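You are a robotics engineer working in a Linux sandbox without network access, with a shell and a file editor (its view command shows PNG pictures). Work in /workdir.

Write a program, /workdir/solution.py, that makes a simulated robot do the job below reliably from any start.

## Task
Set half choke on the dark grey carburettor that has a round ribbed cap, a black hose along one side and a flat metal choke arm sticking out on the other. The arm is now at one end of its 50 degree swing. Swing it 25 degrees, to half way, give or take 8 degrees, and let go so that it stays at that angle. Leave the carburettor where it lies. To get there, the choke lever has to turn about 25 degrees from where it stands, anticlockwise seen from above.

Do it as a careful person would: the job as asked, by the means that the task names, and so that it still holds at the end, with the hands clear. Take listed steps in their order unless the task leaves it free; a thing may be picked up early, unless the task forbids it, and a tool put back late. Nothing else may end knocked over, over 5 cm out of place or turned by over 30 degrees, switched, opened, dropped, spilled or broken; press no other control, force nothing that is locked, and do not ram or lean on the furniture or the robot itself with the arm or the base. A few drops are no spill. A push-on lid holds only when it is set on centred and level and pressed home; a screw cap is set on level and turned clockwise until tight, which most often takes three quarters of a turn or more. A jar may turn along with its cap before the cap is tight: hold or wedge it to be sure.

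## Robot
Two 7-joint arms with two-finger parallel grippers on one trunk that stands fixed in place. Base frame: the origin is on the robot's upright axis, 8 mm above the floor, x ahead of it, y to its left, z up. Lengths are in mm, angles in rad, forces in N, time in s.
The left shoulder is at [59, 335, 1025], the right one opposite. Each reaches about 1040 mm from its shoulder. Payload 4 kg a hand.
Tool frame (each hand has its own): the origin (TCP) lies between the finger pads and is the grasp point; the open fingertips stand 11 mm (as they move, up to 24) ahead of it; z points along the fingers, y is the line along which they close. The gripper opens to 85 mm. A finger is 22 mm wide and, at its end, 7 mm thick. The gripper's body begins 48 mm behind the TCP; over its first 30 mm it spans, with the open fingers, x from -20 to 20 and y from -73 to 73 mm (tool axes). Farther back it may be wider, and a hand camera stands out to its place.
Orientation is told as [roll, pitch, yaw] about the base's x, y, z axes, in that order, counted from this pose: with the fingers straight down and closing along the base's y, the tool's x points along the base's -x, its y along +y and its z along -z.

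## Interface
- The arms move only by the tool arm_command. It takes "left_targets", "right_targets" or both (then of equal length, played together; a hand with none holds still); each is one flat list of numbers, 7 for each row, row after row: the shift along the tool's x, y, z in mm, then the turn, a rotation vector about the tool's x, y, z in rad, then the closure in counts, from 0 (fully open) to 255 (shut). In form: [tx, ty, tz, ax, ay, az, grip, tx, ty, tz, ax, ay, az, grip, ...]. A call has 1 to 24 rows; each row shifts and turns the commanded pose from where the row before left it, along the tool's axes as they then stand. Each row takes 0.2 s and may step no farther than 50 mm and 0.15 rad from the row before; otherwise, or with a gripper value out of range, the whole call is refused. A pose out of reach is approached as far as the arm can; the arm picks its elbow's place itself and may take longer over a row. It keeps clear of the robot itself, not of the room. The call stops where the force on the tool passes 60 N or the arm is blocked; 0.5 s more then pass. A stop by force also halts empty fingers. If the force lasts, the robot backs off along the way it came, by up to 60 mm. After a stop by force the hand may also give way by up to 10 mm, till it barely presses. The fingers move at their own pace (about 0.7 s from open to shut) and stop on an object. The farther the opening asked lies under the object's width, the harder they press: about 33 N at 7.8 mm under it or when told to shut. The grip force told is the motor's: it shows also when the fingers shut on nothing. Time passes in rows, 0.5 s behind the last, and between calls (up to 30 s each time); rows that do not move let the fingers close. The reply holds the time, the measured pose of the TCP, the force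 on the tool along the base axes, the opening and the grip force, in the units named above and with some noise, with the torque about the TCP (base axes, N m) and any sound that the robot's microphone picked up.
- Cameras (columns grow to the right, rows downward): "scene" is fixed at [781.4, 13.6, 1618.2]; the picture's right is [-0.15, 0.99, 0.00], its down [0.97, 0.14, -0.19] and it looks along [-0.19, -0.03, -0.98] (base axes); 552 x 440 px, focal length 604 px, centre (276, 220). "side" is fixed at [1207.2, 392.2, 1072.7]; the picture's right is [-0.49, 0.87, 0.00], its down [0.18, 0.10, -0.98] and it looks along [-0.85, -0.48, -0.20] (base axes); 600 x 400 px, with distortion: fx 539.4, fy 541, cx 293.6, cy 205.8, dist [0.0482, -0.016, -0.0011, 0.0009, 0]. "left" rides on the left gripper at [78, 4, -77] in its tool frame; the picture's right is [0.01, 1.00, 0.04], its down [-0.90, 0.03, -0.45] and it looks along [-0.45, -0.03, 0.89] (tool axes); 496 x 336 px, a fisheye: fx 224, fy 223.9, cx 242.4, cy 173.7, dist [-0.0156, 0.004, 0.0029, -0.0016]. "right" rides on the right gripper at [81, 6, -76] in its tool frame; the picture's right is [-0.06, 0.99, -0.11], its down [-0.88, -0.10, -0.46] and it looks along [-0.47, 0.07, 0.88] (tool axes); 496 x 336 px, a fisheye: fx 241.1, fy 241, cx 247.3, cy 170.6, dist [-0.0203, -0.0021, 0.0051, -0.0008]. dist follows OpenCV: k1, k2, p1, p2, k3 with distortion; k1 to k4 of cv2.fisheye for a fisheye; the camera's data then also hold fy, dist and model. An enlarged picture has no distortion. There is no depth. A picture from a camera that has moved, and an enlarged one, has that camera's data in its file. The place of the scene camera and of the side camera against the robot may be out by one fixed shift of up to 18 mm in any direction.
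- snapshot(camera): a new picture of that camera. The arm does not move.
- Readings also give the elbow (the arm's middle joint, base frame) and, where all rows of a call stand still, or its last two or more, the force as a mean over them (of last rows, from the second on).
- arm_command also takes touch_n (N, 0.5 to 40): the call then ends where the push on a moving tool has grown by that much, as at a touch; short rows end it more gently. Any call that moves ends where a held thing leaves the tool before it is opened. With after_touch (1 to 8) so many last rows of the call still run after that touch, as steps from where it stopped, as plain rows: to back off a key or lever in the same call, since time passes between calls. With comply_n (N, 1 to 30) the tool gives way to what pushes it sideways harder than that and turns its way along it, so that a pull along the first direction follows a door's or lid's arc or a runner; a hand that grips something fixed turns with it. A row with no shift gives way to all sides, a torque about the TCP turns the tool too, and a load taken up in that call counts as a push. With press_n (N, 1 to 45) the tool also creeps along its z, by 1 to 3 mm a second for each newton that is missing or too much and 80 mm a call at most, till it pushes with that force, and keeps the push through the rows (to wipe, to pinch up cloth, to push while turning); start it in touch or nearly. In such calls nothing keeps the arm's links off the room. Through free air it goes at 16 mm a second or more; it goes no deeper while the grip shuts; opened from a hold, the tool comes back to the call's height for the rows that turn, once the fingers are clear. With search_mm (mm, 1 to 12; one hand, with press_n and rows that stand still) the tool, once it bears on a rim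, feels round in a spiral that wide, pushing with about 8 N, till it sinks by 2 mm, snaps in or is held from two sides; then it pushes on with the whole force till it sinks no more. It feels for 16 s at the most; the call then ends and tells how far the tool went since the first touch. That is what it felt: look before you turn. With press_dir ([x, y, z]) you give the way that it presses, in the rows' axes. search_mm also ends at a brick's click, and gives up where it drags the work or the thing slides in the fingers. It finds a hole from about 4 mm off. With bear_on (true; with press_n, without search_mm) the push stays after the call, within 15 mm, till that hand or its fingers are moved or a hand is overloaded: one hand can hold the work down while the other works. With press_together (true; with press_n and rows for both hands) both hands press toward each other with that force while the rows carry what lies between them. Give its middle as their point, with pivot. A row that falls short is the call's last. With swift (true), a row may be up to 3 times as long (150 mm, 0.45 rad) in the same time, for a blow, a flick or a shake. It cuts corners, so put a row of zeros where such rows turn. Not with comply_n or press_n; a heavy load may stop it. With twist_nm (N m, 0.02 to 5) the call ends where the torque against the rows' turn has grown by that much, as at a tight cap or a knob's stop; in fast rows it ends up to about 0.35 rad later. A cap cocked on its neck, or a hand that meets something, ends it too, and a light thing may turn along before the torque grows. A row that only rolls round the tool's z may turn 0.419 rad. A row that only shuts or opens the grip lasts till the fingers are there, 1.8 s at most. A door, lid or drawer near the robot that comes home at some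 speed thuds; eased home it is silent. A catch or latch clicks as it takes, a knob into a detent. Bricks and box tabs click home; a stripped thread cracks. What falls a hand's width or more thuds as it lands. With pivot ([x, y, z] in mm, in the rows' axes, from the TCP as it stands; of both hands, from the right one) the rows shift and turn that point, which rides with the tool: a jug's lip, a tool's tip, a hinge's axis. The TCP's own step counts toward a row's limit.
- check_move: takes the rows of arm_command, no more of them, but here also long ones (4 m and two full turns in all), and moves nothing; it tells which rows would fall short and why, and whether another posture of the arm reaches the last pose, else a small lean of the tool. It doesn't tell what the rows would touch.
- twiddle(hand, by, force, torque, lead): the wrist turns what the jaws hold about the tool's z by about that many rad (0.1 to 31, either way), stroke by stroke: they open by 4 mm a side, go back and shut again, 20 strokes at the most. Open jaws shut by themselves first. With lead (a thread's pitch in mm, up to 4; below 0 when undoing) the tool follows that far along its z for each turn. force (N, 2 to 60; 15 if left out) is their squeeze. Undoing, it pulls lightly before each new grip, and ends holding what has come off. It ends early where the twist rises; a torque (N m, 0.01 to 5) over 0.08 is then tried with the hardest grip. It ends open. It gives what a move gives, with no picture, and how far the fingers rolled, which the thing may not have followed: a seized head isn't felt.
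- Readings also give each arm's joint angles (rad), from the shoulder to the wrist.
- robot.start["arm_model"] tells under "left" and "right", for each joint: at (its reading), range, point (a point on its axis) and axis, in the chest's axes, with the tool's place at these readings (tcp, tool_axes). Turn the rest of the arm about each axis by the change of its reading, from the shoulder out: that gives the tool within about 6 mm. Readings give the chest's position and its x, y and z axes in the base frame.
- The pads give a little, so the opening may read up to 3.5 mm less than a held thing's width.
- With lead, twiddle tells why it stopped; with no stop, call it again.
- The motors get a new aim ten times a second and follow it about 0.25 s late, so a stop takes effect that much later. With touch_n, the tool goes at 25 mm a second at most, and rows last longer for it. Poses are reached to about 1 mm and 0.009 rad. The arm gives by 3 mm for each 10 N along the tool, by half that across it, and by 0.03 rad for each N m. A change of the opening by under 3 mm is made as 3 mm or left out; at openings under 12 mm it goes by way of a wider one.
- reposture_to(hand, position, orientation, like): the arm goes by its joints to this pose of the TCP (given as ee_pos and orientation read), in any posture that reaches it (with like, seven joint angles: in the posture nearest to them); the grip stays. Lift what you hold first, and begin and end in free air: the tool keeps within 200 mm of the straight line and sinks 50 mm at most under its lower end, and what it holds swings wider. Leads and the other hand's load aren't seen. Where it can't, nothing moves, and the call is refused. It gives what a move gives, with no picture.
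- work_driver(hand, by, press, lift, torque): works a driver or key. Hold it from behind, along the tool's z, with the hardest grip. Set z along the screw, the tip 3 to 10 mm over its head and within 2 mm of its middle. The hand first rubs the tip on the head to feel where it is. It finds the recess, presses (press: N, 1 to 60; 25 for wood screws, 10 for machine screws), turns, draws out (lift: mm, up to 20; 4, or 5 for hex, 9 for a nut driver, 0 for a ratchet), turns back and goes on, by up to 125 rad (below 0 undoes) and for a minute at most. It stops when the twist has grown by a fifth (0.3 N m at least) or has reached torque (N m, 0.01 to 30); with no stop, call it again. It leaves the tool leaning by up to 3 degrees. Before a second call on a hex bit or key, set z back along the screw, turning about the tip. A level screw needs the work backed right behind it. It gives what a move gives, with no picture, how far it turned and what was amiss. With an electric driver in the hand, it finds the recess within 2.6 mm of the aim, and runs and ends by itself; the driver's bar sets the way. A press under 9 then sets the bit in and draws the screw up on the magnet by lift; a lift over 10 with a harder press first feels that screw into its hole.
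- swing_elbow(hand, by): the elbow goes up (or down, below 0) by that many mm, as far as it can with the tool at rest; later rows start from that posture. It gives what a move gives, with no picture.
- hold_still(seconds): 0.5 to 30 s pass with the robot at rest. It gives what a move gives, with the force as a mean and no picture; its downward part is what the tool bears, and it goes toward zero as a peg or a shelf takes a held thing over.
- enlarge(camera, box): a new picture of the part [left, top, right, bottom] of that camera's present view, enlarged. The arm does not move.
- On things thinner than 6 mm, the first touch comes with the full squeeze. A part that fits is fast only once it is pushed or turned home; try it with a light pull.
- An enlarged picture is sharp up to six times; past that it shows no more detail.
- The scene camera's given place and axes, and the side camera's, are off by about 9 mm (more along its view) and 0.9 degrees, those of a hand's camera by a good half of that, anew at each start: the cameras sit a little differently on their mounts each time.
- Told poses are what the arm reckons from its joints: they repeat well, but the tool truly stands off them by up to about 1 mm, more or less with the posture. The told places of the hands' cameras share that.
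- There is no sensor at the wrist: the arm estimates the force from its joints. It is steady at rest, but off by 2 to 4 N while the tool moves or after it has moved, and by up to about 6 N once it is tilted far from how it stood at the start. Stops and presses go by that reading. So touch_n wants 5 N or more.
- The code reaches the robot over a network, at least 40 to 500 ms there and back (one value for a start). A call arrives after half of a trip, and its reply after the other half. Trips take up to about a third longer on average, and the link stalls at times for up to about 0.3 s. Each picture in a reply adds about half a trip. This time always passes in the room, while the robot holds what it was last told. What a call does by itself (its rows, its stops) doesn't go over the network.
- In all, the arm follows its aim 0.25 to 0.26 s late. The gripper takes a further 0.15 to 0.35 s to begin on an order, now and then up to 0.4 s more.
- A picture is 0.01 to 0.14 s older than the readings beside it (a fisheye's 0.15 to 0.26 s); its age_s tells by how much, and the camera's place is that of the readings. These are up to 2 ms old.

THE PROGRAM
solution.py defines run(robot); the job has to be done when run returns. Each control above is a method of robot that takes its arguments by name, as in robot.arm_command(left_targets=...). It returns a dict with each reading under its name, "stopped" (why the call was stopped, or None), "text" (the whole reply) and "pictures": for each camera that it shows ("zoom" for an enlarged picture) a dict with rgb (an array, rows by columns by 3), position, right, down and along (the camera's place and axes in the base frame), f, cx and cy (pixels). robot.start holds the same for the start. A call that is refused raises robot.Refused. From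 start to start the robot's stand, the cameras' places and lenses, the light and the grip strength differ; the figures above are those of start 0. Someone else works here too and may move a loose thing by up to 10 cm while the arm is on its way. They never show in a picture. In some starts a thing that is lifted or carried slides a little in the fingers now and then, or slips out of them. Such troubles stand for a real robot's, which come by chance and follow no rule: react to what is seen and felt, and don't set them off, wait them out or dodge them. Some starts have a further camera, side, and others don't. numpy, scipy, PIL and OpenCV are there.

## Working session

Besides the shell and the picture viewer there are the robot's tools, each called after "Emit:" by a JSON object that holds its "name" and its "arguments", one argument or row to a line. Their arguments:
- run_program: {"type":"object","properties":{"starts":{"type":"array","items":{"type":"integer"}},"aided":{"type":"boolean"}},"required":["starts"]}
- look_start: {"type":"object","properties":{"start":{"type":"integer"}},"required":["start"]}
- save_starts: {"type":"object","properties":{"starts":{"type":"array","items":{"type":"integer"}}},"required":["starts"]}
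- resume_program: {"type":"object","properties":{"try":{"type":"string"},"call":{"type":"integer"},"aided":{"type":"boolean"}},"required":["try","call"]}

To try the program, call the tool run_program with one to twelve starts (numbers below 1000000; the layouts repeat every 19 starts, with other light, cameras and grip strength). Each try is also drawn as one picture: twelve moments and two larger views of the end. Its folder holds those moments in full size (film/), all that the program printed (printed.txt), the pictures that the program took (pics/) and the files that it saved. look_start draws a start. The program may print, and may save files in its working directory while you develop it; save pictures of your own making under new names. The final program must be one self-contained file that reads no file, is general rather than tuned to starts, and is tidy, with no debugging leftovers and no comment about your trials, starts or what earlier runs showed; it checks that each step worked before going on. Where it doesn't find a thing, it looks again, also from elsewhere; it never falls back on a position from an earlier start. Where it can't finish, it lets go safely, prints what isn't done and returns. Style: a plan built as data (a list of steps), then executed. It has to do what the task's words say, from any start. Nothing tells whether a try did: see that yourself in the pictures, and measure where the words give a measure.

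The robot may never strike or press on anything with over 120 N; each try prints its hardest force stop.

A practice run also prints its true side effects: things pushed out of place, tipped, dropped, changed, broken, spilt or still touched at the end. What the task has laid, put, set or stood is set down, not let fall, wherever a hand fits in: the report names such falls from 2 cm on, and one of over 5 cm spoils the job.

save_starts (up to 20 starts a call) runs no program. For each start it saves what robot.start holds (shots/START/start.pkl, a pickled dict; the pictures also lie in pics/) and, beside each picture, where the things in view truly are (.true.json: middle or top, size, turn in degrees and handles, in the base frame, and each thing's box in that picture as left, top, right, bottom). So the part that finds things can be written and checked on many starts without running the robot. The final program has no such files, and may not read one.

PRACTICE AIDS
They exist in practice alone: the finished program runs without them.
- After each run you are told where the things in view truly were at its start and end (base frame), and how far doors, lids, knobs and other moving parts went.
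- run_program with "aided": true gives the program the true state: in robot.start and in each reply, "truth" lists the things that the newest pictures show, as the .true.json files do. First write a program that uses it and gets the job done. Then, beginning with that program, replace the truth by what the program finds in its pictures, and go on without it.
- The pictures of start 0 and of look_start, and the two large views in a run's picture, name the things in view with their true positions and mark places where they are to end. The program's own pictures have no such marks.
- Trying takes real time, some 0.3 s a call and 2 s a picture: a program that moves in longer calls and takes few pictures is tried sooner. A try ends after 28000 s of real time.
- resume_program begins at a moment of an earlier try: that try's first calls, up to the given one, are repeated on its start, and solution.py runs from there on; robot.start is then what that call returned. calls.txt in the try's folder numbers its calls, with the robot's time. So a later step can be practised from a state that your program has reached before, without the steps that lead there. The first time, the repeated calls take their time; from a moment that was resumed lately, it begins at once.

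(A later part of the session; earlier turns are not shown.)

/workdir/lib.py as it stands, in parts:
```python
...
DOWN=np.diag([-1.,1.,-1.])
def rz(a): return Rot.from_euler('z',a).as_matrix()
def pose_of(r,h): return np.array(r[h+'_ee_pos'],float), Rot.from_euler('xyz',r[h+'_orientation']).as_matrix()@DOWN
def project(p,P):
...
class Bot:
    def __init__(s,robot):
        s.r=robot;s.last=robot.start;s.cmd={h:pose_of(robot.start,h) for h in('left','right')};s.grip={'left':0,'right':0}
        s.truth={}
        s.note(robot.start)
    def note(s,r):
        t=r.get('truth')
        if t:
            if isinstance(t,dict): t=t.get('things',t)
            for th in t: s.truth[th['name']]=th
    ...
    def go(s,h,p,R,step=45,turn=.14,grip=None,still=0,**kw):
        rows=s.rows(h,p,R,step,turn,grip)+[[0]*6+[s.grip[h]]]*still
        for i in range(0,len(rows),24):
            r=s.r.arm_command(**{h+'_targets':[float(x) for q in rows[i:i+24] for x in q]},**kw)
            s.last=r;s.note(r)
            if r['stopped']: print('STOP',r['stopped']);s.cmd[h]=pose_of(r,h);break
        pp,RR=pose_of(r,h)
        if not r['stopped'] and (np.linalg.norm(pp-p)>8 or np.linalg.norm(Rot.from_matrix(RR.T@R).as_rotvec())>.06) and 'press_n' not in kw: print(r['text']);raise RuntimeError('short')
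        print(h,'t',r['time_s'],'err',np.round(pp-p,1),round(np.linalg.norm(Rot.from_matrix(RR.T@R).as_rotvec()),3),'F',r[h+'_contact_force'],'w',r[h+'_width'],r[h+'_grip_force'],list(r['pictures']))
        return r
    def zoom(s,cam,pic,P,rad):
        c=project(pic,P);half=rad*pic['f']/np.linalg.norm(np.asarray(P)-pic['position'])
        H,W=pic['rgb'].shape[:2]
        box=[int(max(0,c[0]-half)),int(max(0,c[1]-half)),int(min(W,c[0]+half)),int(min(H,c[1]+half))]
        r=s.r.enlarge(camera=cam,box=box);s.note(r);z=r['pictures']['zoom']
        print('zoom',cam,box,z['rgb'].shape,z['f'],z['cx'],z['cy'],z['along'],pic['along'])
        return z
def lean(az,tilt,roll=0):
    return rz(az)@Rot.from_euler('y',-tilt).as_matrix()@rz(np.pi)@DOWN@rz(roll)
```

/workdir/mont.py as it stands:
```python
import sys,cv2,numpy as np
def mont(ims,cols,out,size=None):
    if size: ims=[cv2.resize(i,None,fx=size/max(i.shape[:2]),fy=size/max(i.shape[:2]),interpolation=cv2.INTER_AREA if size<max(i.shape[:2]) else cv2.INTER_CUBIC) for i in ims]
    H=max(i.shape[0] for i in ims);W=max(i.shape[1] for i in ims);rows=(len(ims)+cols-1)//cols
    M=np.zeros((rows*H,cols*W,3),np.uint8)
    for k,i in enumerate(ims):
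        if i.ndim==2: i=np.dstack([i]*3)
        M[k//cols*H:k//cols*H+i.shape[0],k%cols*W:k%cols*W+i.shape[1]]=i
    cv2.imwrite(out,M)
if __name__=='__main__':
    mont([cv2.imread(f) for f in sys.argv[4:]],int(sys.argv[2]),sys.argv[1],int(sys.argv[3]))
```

View /workdir/my/m.png

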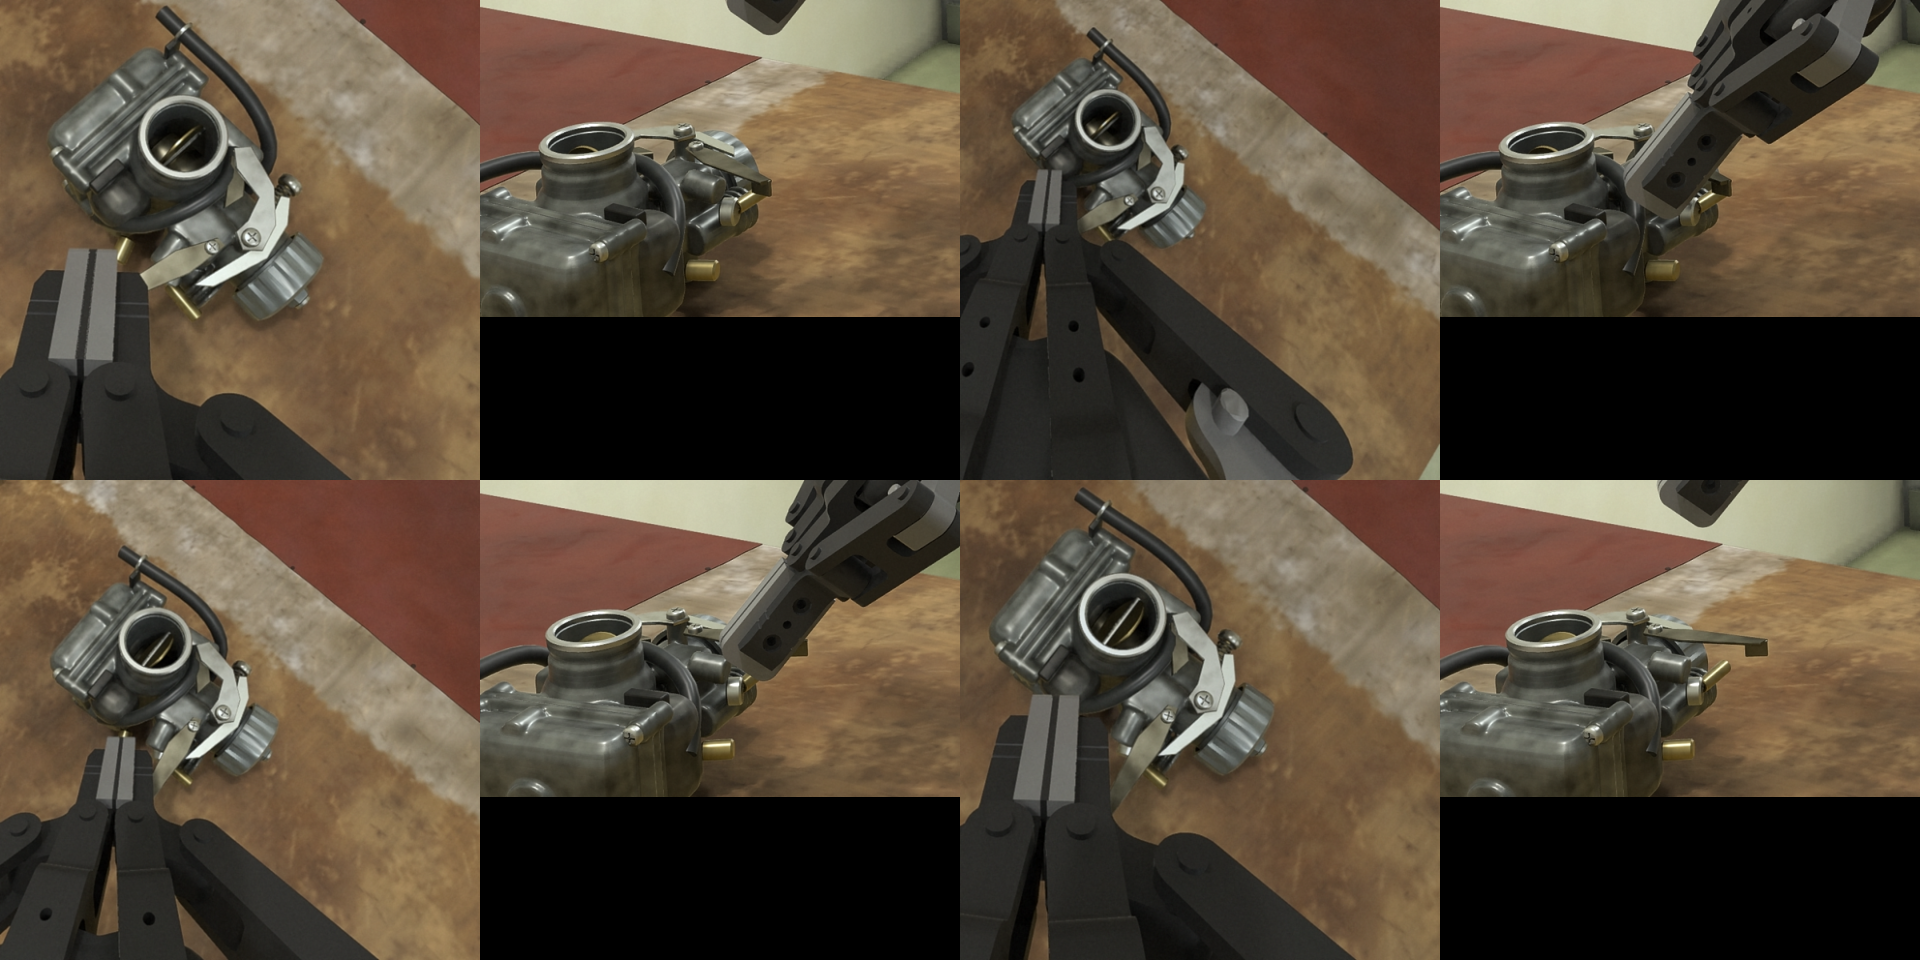

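```bash
cd /workdir; cat > kin.py <<'E'
from lib import *
from scipy.optimize import least_squares
M=pickle.load(open('/workdir/shots/0/start.pkl','rb'))['arm_model']
CH=np.array([0,0,1024.8])
def fk(h,q):
    m=M[h];R=np.eye(3);t=np.zeros(3);pts=[]
    for a,p,ax,qi in zip(m['at'],m['point'],m['axis'],q):
        p=np.array(p);pts.append(R@p+t+CH)
        Q=Rot.from_rotvec(np.array(ax)*(qi-a)).as_matrix()
        t=t+R@(p-Q@p);R=R@Q
    return R@m['tcp']+t+CH,R@np.array(m['tool_axes']).T,pts
def ik(h,p,R,q0):
    def f(q):
        a,B,_=fk(h,q);return np.r_[(a-p),300*Rot.from_matrix(B.T@R).as_rotvec(),(q-q0)*[1,.3,3,.3,.3,.3,.1]]
    s=least_squares(f,q0);return s.x,np.linalg.norm(s.fun[:6])
if __name__=='__main__':
    for h,sg in(('left',1),('right',-1)):
      for roll in (0,np.pi):
        for p,az,t in (([560,200*sg,1000],-25,25),([620,160*sg,980],-35,35),([800,0,850],-45,40),([700,100*sg,850],-45,35),([800,0,850],-60,45),([850,-100*sg,850],-40,55)):
            q0=np.array(M[h]['at']);q0[2]=-.3*sg*(1 if h=='left' else -1);q0[6]=0 if roll==0 else 2.5;q0[4]=0
            q,e=ik(h,p,lean(np.radians(az*sg),np.radians(t),roll),q0)
            print(h,round(roll),p,az,t,np.round(q,2),round(e,1),np.round(fk(h,q)[2][3]))
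E
python3 kin.py
```

```text
left 0 [560, 200, 1000] -25 25 [-0.05  0.29 -0.31  1.79  0.    0.65  0.21] 0.0 [ 178.  342. 1429.]
left 0 [620, 160, 980] -35 35 [-0.07  0.42 -0.31  1.77 -0.28  0.42  0.65] 0.0 [ 229.  347. 1410.]
left 0 [800, 0, 850] -45 40 [ 0.17  1.04 -0.32  1.08 -0.15  0.43  0.66] 0.0 [ 419.  276. 1238.]
left 0 [700, 100, 850] -45 35 [ 0.01  0.82 -0.32  1.54 -0.34  0.31  0.92] 0.0 [ 366.  333. 1313.]
left 0 [800, 0, 850] -60 45 [ 0.09  1.11 -0.32  0.99 -0.55  0.6   1.27] 0.0 [ 435.  302. 1214.]
left 0 [850, -100, 850] -40 55 [ 0.29  1.19 -0.34  0.96 -0.34  0.11  0.75] 0.0 [ 435.  224. 1183.]
left 3 [560, 200, 1000] -25 25 [-0.06  0.29 -0.31  1.79  0.    0.65  3.35] 0.0 [ 178.  342. 1429.]
left 3 [620, 160, 980] -35 35 [-0.07  0.42 -0.32  1.77 -0.28  0.42  3.79] 0.0 [ 229.  347. 1410.]
left 3 [800, 0, 850] -45 40 [ 0.17  1.04 -0.32  1.08 -0.15  0.43  3.8 ] 0.0 [ 419.  276. 1238.]
left 3 [700, 100, 850] -45 35 [ 0.01  0.82 -0.32  1.54 -0.34  0.31  4.06] 0.0 [ 366.  333. 1313.]
left 3 [800, 0, 850] -60 45 [ 0.07  1.12 -0.37  0.99 -3.61 -0.59  7.51] 0.0 [ 437.  309. 1211.]
left 3 [850, -100, 850] -40 55 [ 0.33  1.18 -0.24  0.96  2.41 -0.14  1.07] 0.0 [ 429.  211. 1188.]
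right 0 [560, -200, 1000] -25 25 [-0.05  0.29 -0.31  1.79  0.    0.65  0.21] 0.0 [ 178. -342. 1429.]
right 0 [620, -160, 980] -35 35 [-0.07  0.42 -0.31  1.77 -0.28  0.42  0.65] 0.0 [ 229. -347. 1410.]
right 0 [800, 0, 850] -45 40 [ 0.17  1.04 -0.32  1.08 -0.16  0.43  0.66] 0.0 [ 419. -276. 1238.]
right 0 [700, -100, 850] -45 35 [ 0.01  0.82 -0.32  1.54 -0.35  0.31  0.92] 0.0 [ 366. -333. 1313.]
right 0 [800, 0, 850] -60 45 [ 0.09  1.11 -0.32  0.99 -0.55  0.6   1.27] 0.0 [ 435. -302. 1214.]
right 0 [850, 100, 850] -40 55 [ 0.29  1.19 -0.34  0.96 -0.35  0.11  0.76] 0.0 [ 435. -224. 1183.]
right 3 [560, -200, 1000] -25 25 [-0.05  0.29 -0.31  1.79  0.    0.65  3.35] 0.0 [ 178. -342. 1429.]
right 3 [620, -160, 980] -35 35 [-0.07  0.42 -0.31  1.77 -0.28  0.42  3.79] 0.0 [ 229. -347. 1410.]
right 3 [800, 0, 850] -45 40 [ 0.17  1.04 -0.32  1.08 -0.15  0.43  3.8 ] 0.0 [ 419. -276. 1238.]
right 3 [700, -100, 850] -45 35 [ 0.01  0.82 -0.32  1.54 -0.35  0.31  4.06] 0.0 [ 366. -333. 1313.]
right 3 [800, 0, 850] -60 45 [ 0.09  1.11 -0.32  0.99 -0.55  0.6   4.41] 0.0 [ 435. -302. 1214.]
right 3 [850, 100, 850] -40 55 [ 0.29  1.19 -0.34  0.96 -0.33  0.11  3.89] 0.0 [ 435. -224. 1183.]
```

```bash
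cd /workdir; python3 - <<'E'
s=open('lib.py').read()
s=s.replace("        print('zoom',cam,box,z['rgb'].shape,z['f'],z['cx'],z['cy'],z['along'],pic['along'])\n","        s.shots.append(dict(tag=tag,cam=cam,pic=z,truth=dict(s.truth),left=pose_of(s.last,'left'),right=pose_of(s.last,'right'),width=s.last['left_width']))\n")
s=s.replace("def zoom(s,cam,pic,P,rad):","def zoom(s,cam,pic,P,rad,tag=''):").replace("s.truth={}\n","s.truth={};s.shots=[];s.verbose=False\n")
s=s.replace("        print(h,'t',","        if s.verbose: print(h,'t',").replace(",list(r['pictures']))",",np.round(r[h+'_joint angles'],1))")
s=s.replace("def lean(","""    def ready(s):
        for h,p,R,like in (('left',[590,190,990],lean(-.6,.6),[-.07,.4,-.3,1.77,-.28,.42,.65]),('right',[560,-230,990],lean(.8,.6,np.pi),[-.07,.4,-.3,1.77,-.4,.5,-2.2])):
            o=Rot.from_matrix(R@DOWN).as_euler('xyz')
            r=s.r.reposture_to(hand=h,position=p,orientation=o.tolist(),like=like);s.last=r
            s.cmd[h]=(np.array(p,float),R)
            print('ready',h,r['time_s'],r['stopped'],np.round(pose_of(r,h)[0]-p,1),np.round(r[h+'_joint angles'],1))
    def snap(s,cam,tag=''):
        r=s.r.snapshot(camera=cam);s.note(r);z=r['pictures'][cam]
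        s.shots.append(dict(tag=tag,cam=cam,pic=z,truth=dict(s.truth),left=pose_of(s.last,'left'),right=pose_of(s.last,'right'),width=s.last['left_width']))
        return z
    def save(s): pickle.dump(s.shots,open('shots.pkl','wb'))
def lean(""")
open('lib.py','w').write(s)
E
cat lib.py > solution.py; cat >> solution.py <<'E'
def run(robot):
  b=Bot(robot)
  try:
    b.ready()
    C=np.array(b.truth['choke lever']['pivot'])
    R=lean(np.radians(-45),np.radians(45))
    for i,dp in enumerate(([-70,0,50],[-10,70,50],[60,10,50],[10,-80,50],[10,-10,50],[0,10,40],[10,-10,110])):
        b.go('left',C+dp,R,still=3)
        p=b.snap('left');C=np.array(b.truth['choke lever']['pivot'])
        b.zoom('left',p,C+[20,-5,0],72,'mv')
        b.zoom('left',p,C+[5,5,0],45,'mvz')
    pt,Rt=b.cmd['left']
    b.zoom('left',p,pt,60,'open')
    b.go('left',pt,R,grip=255,still=5);p=b.snap('left')
    b.zoom('left',p,pt,30,'shut')
    b.go('left',C+[-15,50,45],R,grip=0)
    b.verbose=True
    T=np.array(b.truth['choke plate']['pivot'])+[0,0,15]
    R2=lean(np.radians(52),np.radians(45),np.pi)
    P=T-R2@[11,0,23]
    b.go('right',P+[0,0,25],R2,grip=190)
    b.go('right',P+[0,0,-6],R2,step=2,touch_n=6)
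    r=robot.arm_command(right_targets=[0,0,0,0,0,0,190]*6,press_n=14,press_dir=(R2.T@[0,0,-1]).tolist(),bear_on=True)
    print(r['text'],P);b.last=r
    b.zoom('side',robot.start['pictures']['side'],C+[10,10,30],110,'hold')
    b.zoom('side',robot.start['pictures']['side'],T,40,'hold')
    b.zoom('scene',robot.start['pictures']['scene'],C,120,'hold')
    p=b.snap('left','hold');b.zoom('left',p,C+[5,5,0],65,'hold')
    b.snap('right','hold')
    print(b.truth['choke lever'])
    b.cmd['right']=pose_of(r,'right')
    b.go('right',P+[0,0,25],R2)
  finally: b.save()
E
```

```text
(no output)
```

Emit:
{"name": "run_program", "arguments": {
  "starts": [3],
  "aided": true
}}

```text
start 3: the program crashed; ended at 50 s after 45 calls; force stops 0; side effects: none; picture: runs/005_start3/film.png
truly, at the start (base frame, mm): choke lever middle [746.0, 80.0, 837.0], turned to 0.0 degrees (shut 0.0, open 50.0); wire brush middle [746.0, 408.0, 800.0], turned -83.0 degrees; ribbed carburettor cap middle [716.0, 40.0, 811.0], turned -83.0 degrees; idle screw middle [743.0, 15.0, 819.0], turned to 0.0 degrees (shut 0.0, open 720.0); choke plate middle [778.0, 45.0, 836.0], turned to 0.0 degrees (shut 0.0, open 85.0); slide in the throat middle [768.0, 45.0, 811.0], slid to 0.0 (shut 0.0, open 1.0); lever-choke carburettor middle [771.0, 49.0, 815.0], turned -83.0 degrees
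truly, at the end (base frame, mm): choke lever middle [746.0, 80.0, 837.0], turned to 0.0 degrees (shut 0.0, open 50.0); choke plate middle [778.0, 45.0, 836.0], turned to 0.0 degrees (shut 0.0, open 85.0); slide in the throat middle [768.0, 45.0, 811.0], slid to 0.0 (shut 0.0, open 1.0); idle screw middle [743.0, 15.0, 820.0], turned to 0.0 degrees (shut 0.0, open 720.0); lever-choke carburettor middle [771.0, 49.0, 815.0], turned -83.0 degrees; ribbed carburettor cap middle [716.0, 40.0, 811.0], turned -83.0 degrees; paper offcut middle [1024.0, 3.0, 803.0], its own corners [[982.0, 46.0, 796.0], [1024.0, -45.0, 780.0], [1046.0, -31.0, 799.0], [1046.0, 46.0, 837.0]], 100% lying open; wire brush middle [746.0, 408.0, 800.0], turned -83.0 degrees; clutch pulley middle [1071.0, 46.0, 801.0], turned -83.0 degrees; white wrapping paper middle [1061.0, 131.0, 799.0], its own corners [[986.0, 190.0, 780.0], [980.0, 62.0, 786.0], [1118.0, 56.0, 821.0], [1128.0, 216.0, 786.0]], 100% lying open; small float bowl middle [1008.0, 417.0, 791.0], turned -52.0 degrees; small cleaning brush middle [883.0, 485.0, 788.0], turned -92.0 degrees
truly, parts that move: choke lever turns from 0 (shut) to 50 (open) degrees: 0 at the start, 0 to 0 on the way, 0 at the end; idle screw turns from 0 (shut) to 720 (open) degrees: 0 at the start, 0 to 0 on the way, 0 at the end; choke plate turns from 0 (shut) to 85 (open) degrees: 0 at the start, 0 to 0 on the way, 0 at the end; slide in the throat slides from 0 (shut) to 1 (open) mm: 0 at the start, 0 to 0 on the way, 0 at the end
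.07, 0.02, 0.04]
left_width: 85.1
left_grip_force: 0.0
left_joint angles: [-0.234, 0.887, -0.627, 1.573, -0.197, 0.157, 0.93]
left_elbow: [374.1, 411.2, 1292.9]
right_ee_pos: [774.8, 38.2, 875.6]
right_orientation: [-0.012, -0.798, 0.913]
right_contact_force: [-2.3, -3.8, 13.3]
right_mean force: [-1.57, -3.29, 10.39]
right_still pressing with: 14
right_ft_torque: [0.19, 0.21, 0.02]
right_width: 22.1
right_grip_force: 1.1
right_joint angles: [0.185, 0.993, -0.298, 1.176, -0.545, 0.37, -2.049]
right_elbow: [407.1, -271.2, 1255.9]
right joints allow a turn about the tool's z of: [1.396, -6.283]
chest position: [-0.4, -0.1, 1024.8]
chest axes: [[1.0, 0.0, 0.0004], [0.0, 1.0, 0.0001], [-0.0004, -0.0001, 1.0]] [772.77593915  38.31350703 875.04163056]
{'name': 'choke lever', 'centre': [746.0, 81.0, 837.0], 'handles': [[750.0, 97.0, 836.0]], 'moves': 'turns', 'axis': [0.01, 0.0, 1.0], 'pivot': [743.0, 60.0, 837.0], 'now': 0.0, 'shut_open': [0.0, 50.0]}
time_s: 50.0
left_ee_pos: [727.2, 108.4, 880.9]
left_orientation: [0.002, 0.789, 2.36]
left_contact_force: [-1.6, 0.0, 1.6]
left_ft_torque: [-0.03, 0.01, 0.05]
left_width: 85.1
left_grip_force: 0.0
left_joint angles: [-0.234, 0.887, -0.627, 1.573, -0.197, 0.157, 0.93]
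left_elbow: [374.1, 411.2, 1292.9]
right_ee_pos: [770.9, 38.8, 885.6]
right_orientation: [0.007, -0.771, 0.9]
right_contact_force: [1.8, 0.6, -1.6]
right_ft_torque: [-0.07, 0.22, 0.02]
right_width: 21.6
right_grip_force: 0.0
right_joint angles: [0.213, 0.969, -0.248, 1.157, -0.539, 0.433, -2.1]
right_elbow: [398.9, -262.0, 1264.0]
right joints allow a turn about the tool's z of: [1.222, -6.283]
chest position: [0.0, 0.0, 1024.8]
chest axes: [[1.0, 0.0, 0.0], [0.0, 1.0, 0.0], [0.0, 0.0, 1.0]]
Traceback (most recent call last):
  File "solution.py", line 99, in run
    b.go('right',P+[0,0,25],R2)
    ~~~~^^^^^^^^^^^^^^^^^^^^^^^
  File "solution.py", line 45, in go
    if not r['stopped'] and (np.linalg.norm(pp-p)>8 or np.linalg.norm(Rot.from_matrix(RR.T@R).as_rotvec())>.06) and 'press_n' not in kw: print(r['text']);raise RuntimeError('short')
                                                                                                                                                          ^^^^^^^^^^^^^^^^^^^^^^^^^^^
RuntimeError: short
```

```bash
cd /workdir; head -8 runs/005_start3/printed.txt | cut -c1-200; ls runs/005_start3; python3 - <<'E'
import pickle
from mont import *
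S=pickle.load(open('runs/005_start3/shots.pkl','rb'))
mont([s['pic']['rgb'][...,::-1] for s in S if s['tag'] in('hold','open','shut')],4,'my/m.png',480)
mont([s['pic']['rgb'][...,::-1] for s in S if s['tag'] in('mv',)],4,'my/m2.png',480)
E
```

```text
ready left 7.2 None [ 0.1 -0.2  0.4] [-0.2  0.3 -0.3  1.9 -0.3  0.4  0.7]
ready right 20.4 None [-0.2 -0.5 -0.1] [-0.4  0.3 -0.4  1.9 -0.6  0.6 -1.9]
right t 42.0 err [ 0.2  0.1 -0.1] 0.004 F [0.3, -0.5, -1.8] w 21.6 0.1 [ 0.2  1.  -0.3  1.1 -0.5  0.4 -2.1]
STOP stopped in row 16 (right hand): the force on the tool changed by as much as was asked; the commanded pose now lies on the row's line, as far along as the tool got
right t 45.9 err [ 0.4 -0.3  6.9] 0.007 F [2.2, -1.6, 0.1] w 21.6 0.0 [ 0.2  1.  -0.3  1.2 -0.5  0.4 -2.1]
time_s: 47.6
left_ee_pos: [726.8, 108.3, 881.3]
left_orientation: [0.0, 0.791, 2.36]
calls.txt
film
film.png
pics
printed.txt
shots.pkl
solution.py
```

View /workdir/my/m.png

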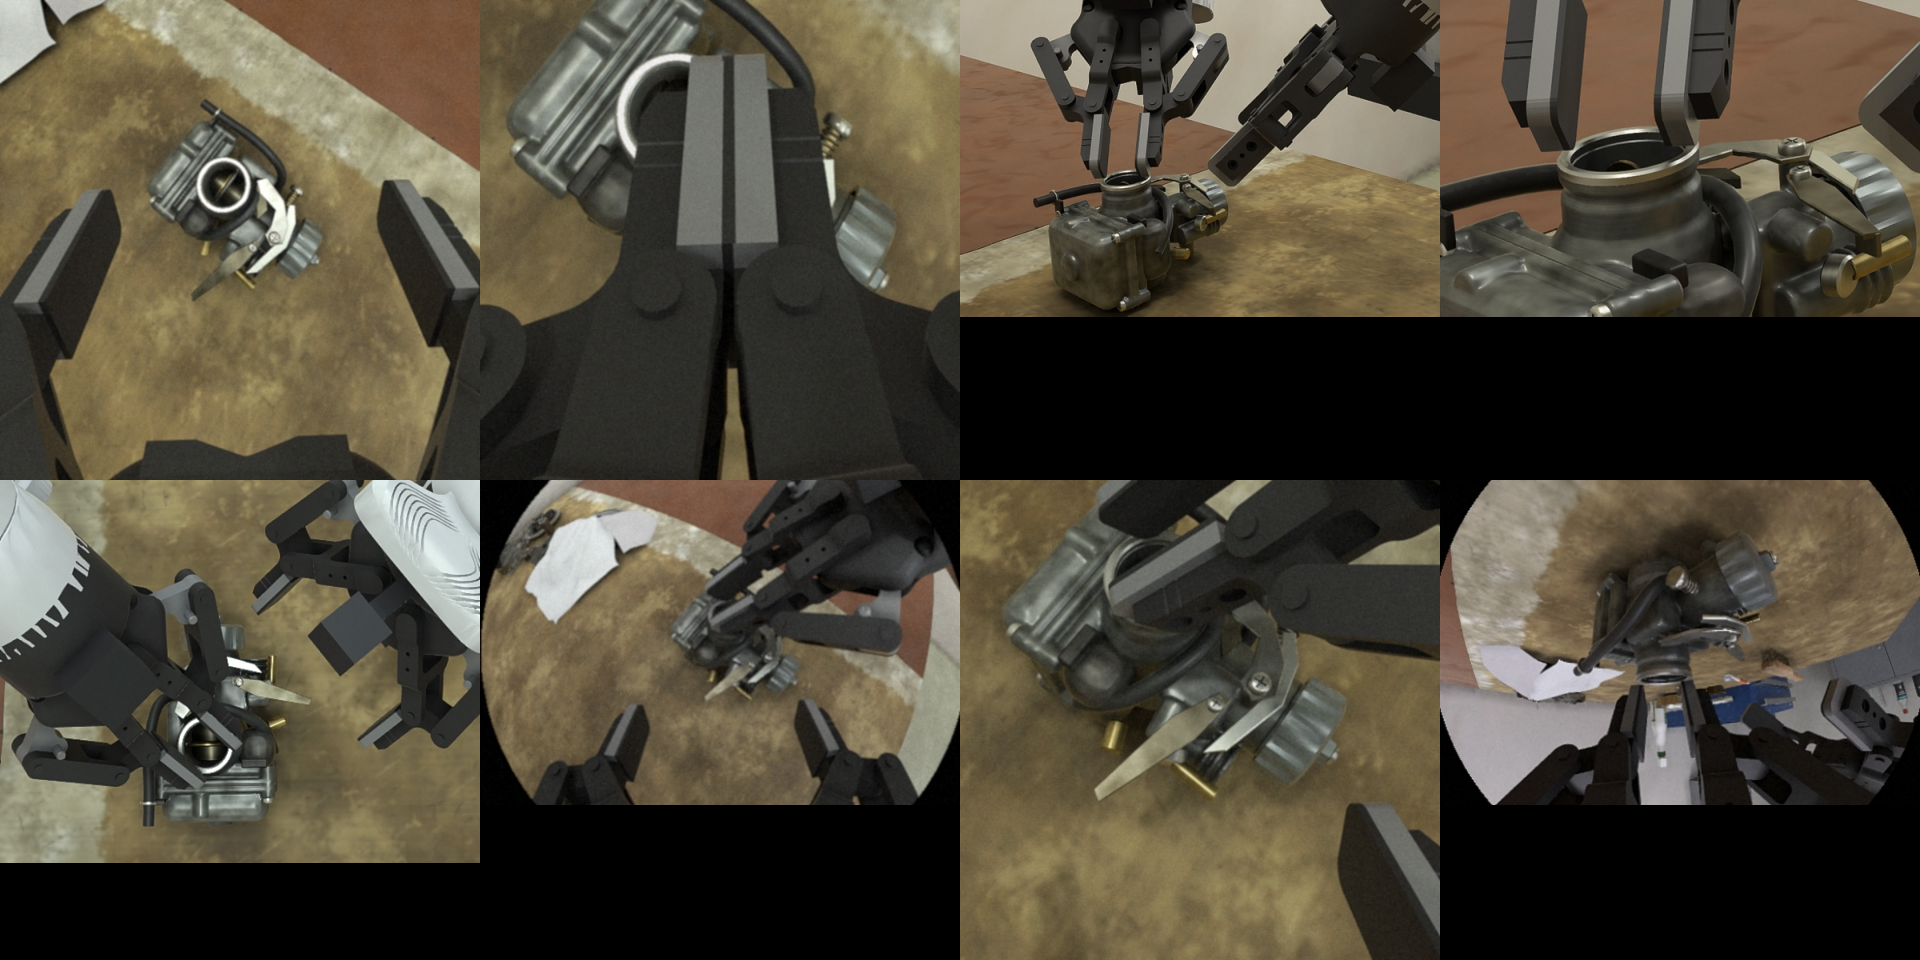

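View /workdir/my/m2.png

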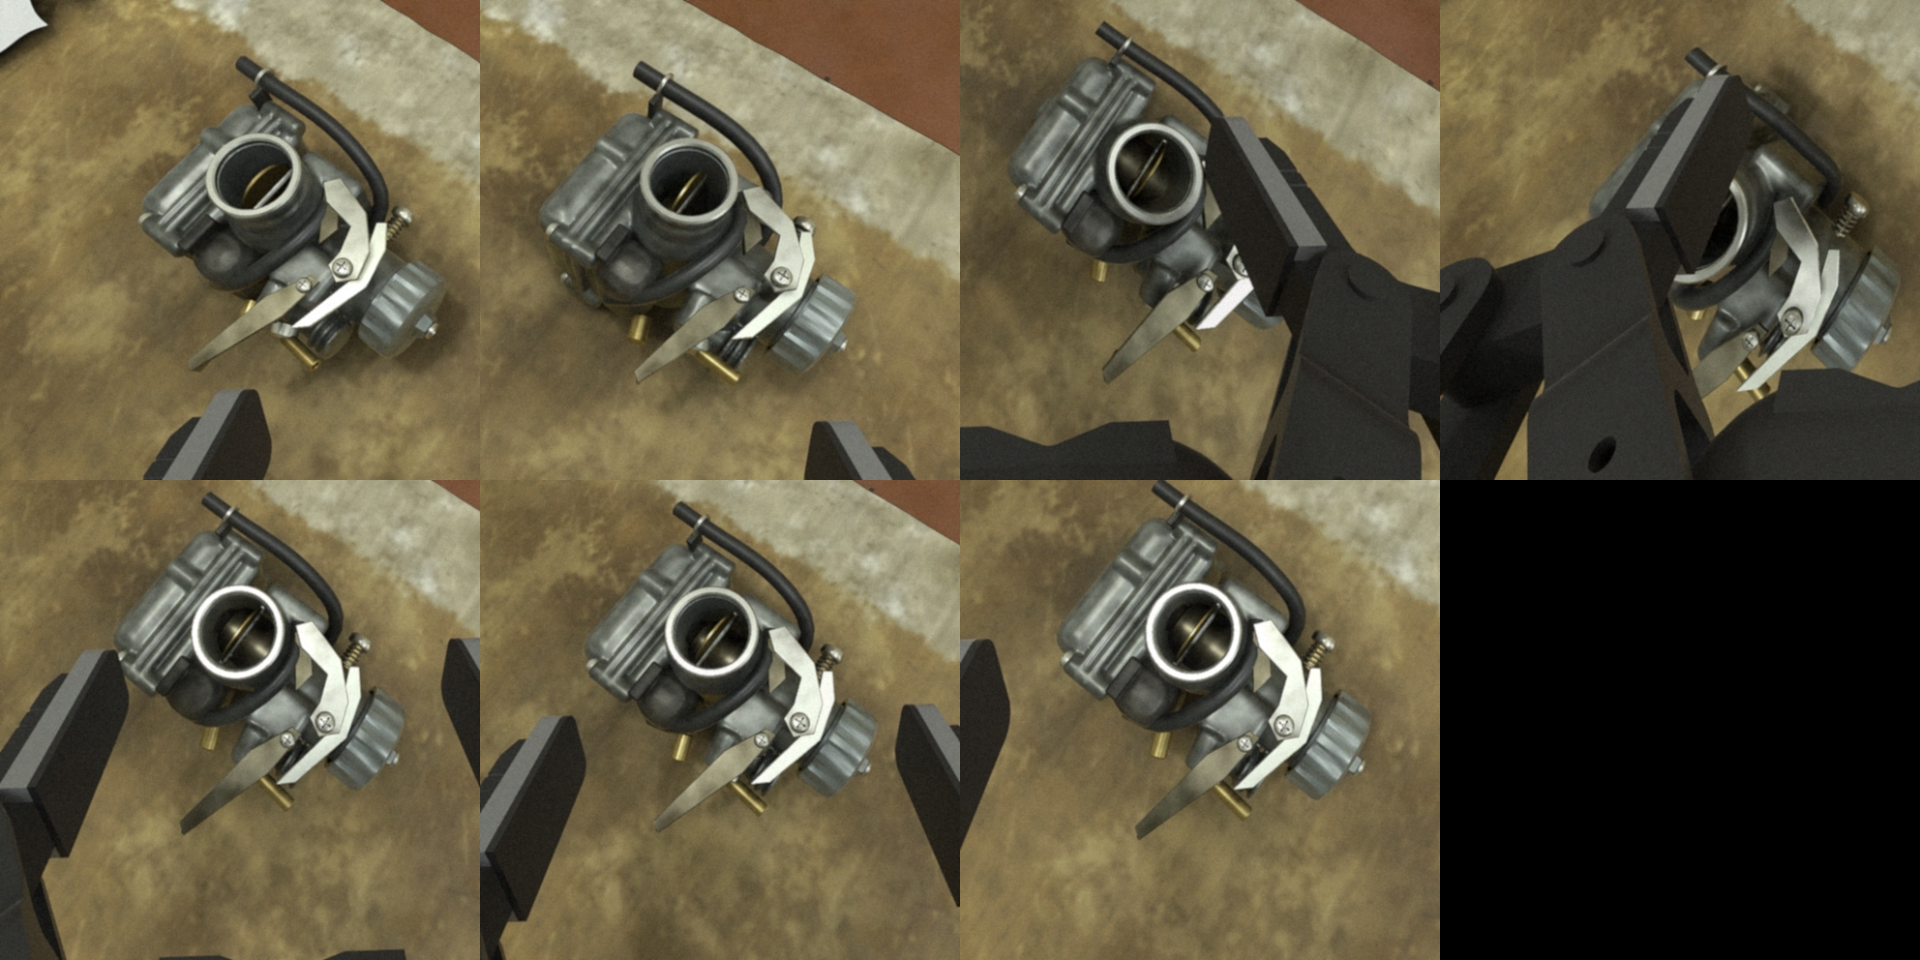

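```bash
cd /workdir; tail -9 runs/005_start3/calls.txt; python3 - <<'E'
import pickle,json
from mont import *
from lib import *
o=[]
for s in range(19):
    T={t['name']:t for t in json.load(open(f'shots/{s}/pics/000_scene.true.json'))['things']}
    C=np.array(T['choke lever']['pivot']);R=rz(np.radians(T['ribbed carburettor cap']['yaw']+90))
    o.append([R.T@(np.array(p)-C) for p in (T['choke plate']['pivot'],T['choke lever']['handles'][0],T['choke lever']['centre'],T['ribbed carburettor cap']['centre'],T['idle screw']['centre'])])
print(np.mean(o,0).round(2))
S=pickle.load(open('runs/005_start3/shots.pkl','rb'))
mv=[s for s in S if s['tag']=='mv'];mz=[s for s in S if s['tag']=='mvz']
C=np.array([742,59,836.3]);R=rz(np.radians(6.9))
def ortho(p,z,x0,x1,y0,y1,k,g):
    X,Y=np.meshgrid(np.arange(x0,x1,1/k),np.arange(y1,y0,-1/k))
    uv=project(p,np.dstack([X,Y,X*0+z])@R.T+C).astype(np.float32)
    im=cv2.remap(p['rgb'][...,::-1],uv[...,0],uv[...,1],cv2.INTER_CUBIC)
    im=(255*(im/255.)**.7).astype(np.uint8)
    for x in range(x0,x1,g):
        cv2.putText(im,str(x),(int((x-x0)*k)-8,12),0,.4,(0,255,255))
        for y in range(y0,y1,g):
            cv2.circle(im,(int((x-x0)*k),int((y1-y)*k)),1+(x%10==0 and y%10==0),(0,0,255),-1)
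            if x==x0: cv2.putText(im,str(y),(2,int((y1-y)*k)+4),0,.4,(0,255,255))
    print('cam',R.T@(p['position']-C))
    return im
mont([ortho(mv[6]['pic'],0,-50,90,-70,50,7,5),ortho(mz[5]['pic'],0,-20,45,-45,50,9,5)],2,'my/m.png')
E
```

```text
37 45.9 s arm_command
38 47.6 s arm_command
39 47.7 s enlarge
40 47.9 s enlarge
41 48.0 s enlarge
42 48.1 s snapshot
43 48.3 s enlarge
44 48.4 s snapshot
45 50.0 s arm_command
[[ 34.08 -18.01   0.  ]
 [ 10.98  35.97  -1.  ]
 [  6.    20.48   0.21]
 [-28.5  -15.83 -25.  ]
 [ -4.06 -43.99 -17.  ]]
cam [  9.25992749 -17.53949095 224.2       ]
cam [  2.4180073    3.33365275 154.3       ]
```

View /workdir/my/m.png

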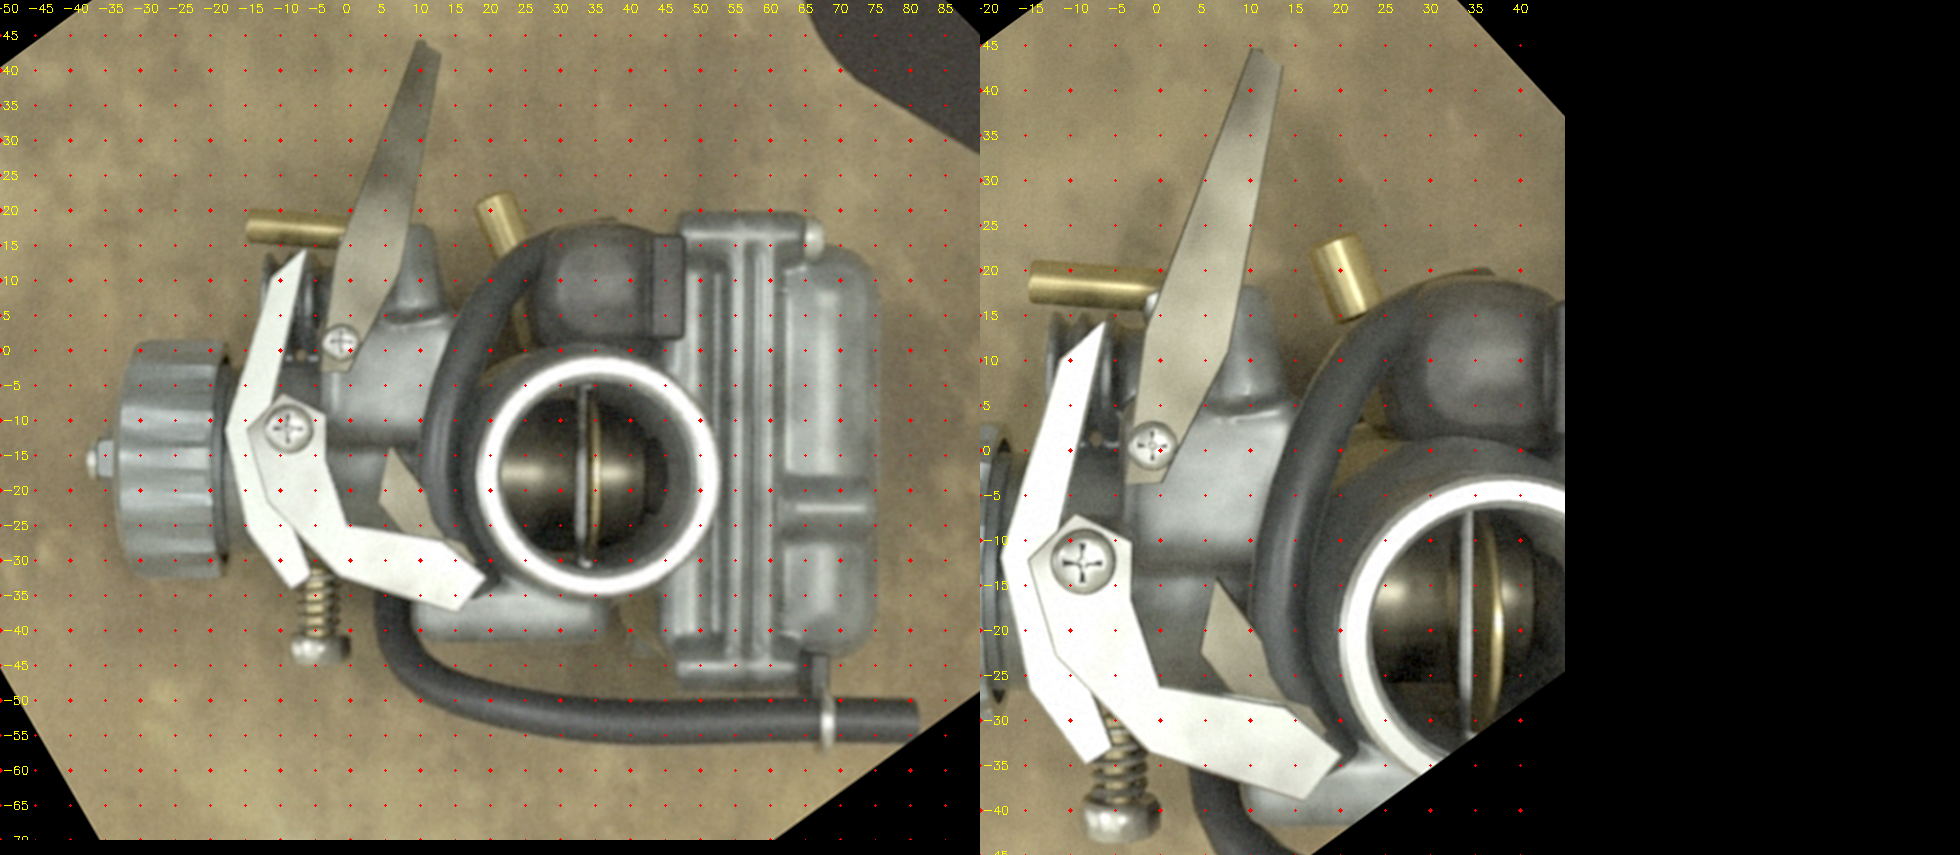

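```bash
cd /workdir; cat lib.py > solution.py; cat >> solution.py <<'E'
LEV=np.array([(11.3,44.2),(14.6,42.1),(8.5,10.3),(1.1,-4.4),(-2.7,-4.4),(-.4,13.3),(11.3,44.2)])
LP=np.vstack([np.linspace(a,b,40) for a,b in zip(LEV[:-1],LEV[1:])]);LP=np.c_[LP,LP[:,0]*0+.7]
BOX=[([-11,-7,-13],[11,7,24]),([-8,-14,-13],[8,14,18])]
def contact(C,yaw,ang,R,s,gap=0):
    Q=rz(yaw+ang);u=Q@[np.cos(1.28),np.sin(1.28),0];m=s*np.cross([0,0,1],u)
    p=C+u*40-[0,0,8]-R@[-11,0,24]-m*40
    o=(LP@Q.T+C-p)@R;d=-R.T@m;best=99
    for lo,hi in BOX:
        t=np.sort([(lo-o)/d,(hi-o)/d],0);a=t[0].max(1);e=t[1].min(1)
        if (a<e).any(): best=min(best,a[a<e].min())
    return p+m*(best-gap)
def run(robot):
  b=Bot(robot)
  try:
    C=np.array(b.truth['choke lever']['pivot'])
    b.zoom('scene',robot.start['pictures']['scene'],C+[20,-10,0],85,'scene')
    b.ready()
    b.snap('left','ready')
    R=lean(np.radians(-45),np.radians(42))
    def state(tag):
        p=b.snap('left',tag+'raw')
        L=b.truth['choke lever'];K=b.truth['ribbed carburettor cap']
        print(tag,L['now'],L['pivot'],L['axis'][:2],K['yaw'],b.last['right_contact_force'])
        b.zoom('left',p,np.array(L['pivot'])+[15,0,0],68,tag)
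        return np.array(L['pivot']),np.radians(K['yaw']+90),p
    b.go('left',C+[-20,30,110],R,still=2)
    C,a,p=state('high')
    b.zoom('left',p,b.cmd['left'][0],60,'open')
    b.go('left',C+[0,15,48],R,still=2)
    C,a,p=state('low')
    V=C+rz(a)@[-5,50,45]
    b.go('left',V,R,grip=255,still=5)
    b.zoom('left',b.snap('left'),V,30,'shut')
    T=C+rz(a)@[34,-18,15]
    R2=lean(np.radians(52),np.radians(45),np.pi)
    P=T-R2@[11,0,24]
    b.go('right',P+[0,0,25],R2,grip=186)
    b.go('right',P+[0,0,4],R2,step=8)
    for dz in (0,-2,-4):
        r=b.go('right',P+[0,0,dz],R2,step=2,still=3);print(dz,r['right_mean force'],np.round(r['right_ee_pos']-P,1))
    state('held')
    for goal in (12,36,25):
        now=b.truth['choke lever']['now'];s=np.sign(goal-now)
        E=contact(C,a,np.radians(now),R,s,6)
        b.go('left',E+[0,0,22],R,grip=255,still=3)
        b.go('left',E,R,step=8)
        rows=[]
        for k in np.linspace(now,goal,8): rows+=b.rows('left',contact(C,a,np.radians(k),R,s),R,step=3)
        r=robot.arm_command(left_targets=[float(x) for q in rows for x in q]);print(r['stopped'],np.round(r['left_ee_pos']-b.cmd['left'][0],1),r['left_contact_force'])
        if goal==36: b.zoom('scene',robot.start['pictures']['scene'],C,100,'push')
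        E=contact(C,a,np.radians(goal),R,s,5)
        b.go('left',E,R,step=3)
        b.go('left',E+[0,0,22],R,step=12)
        b.go('left',V,R,grip=0,still=5)
        state('g%d'%goal)
    b.go('right',P+[0,0,25],R2,step=6)
    b.go('right',P+[-60,-80,60],R2)
    b.go('left',C+[0,15,48],R,still=2)
    state('end')
  finally: b.save()
E
```

```text
(no output)
```

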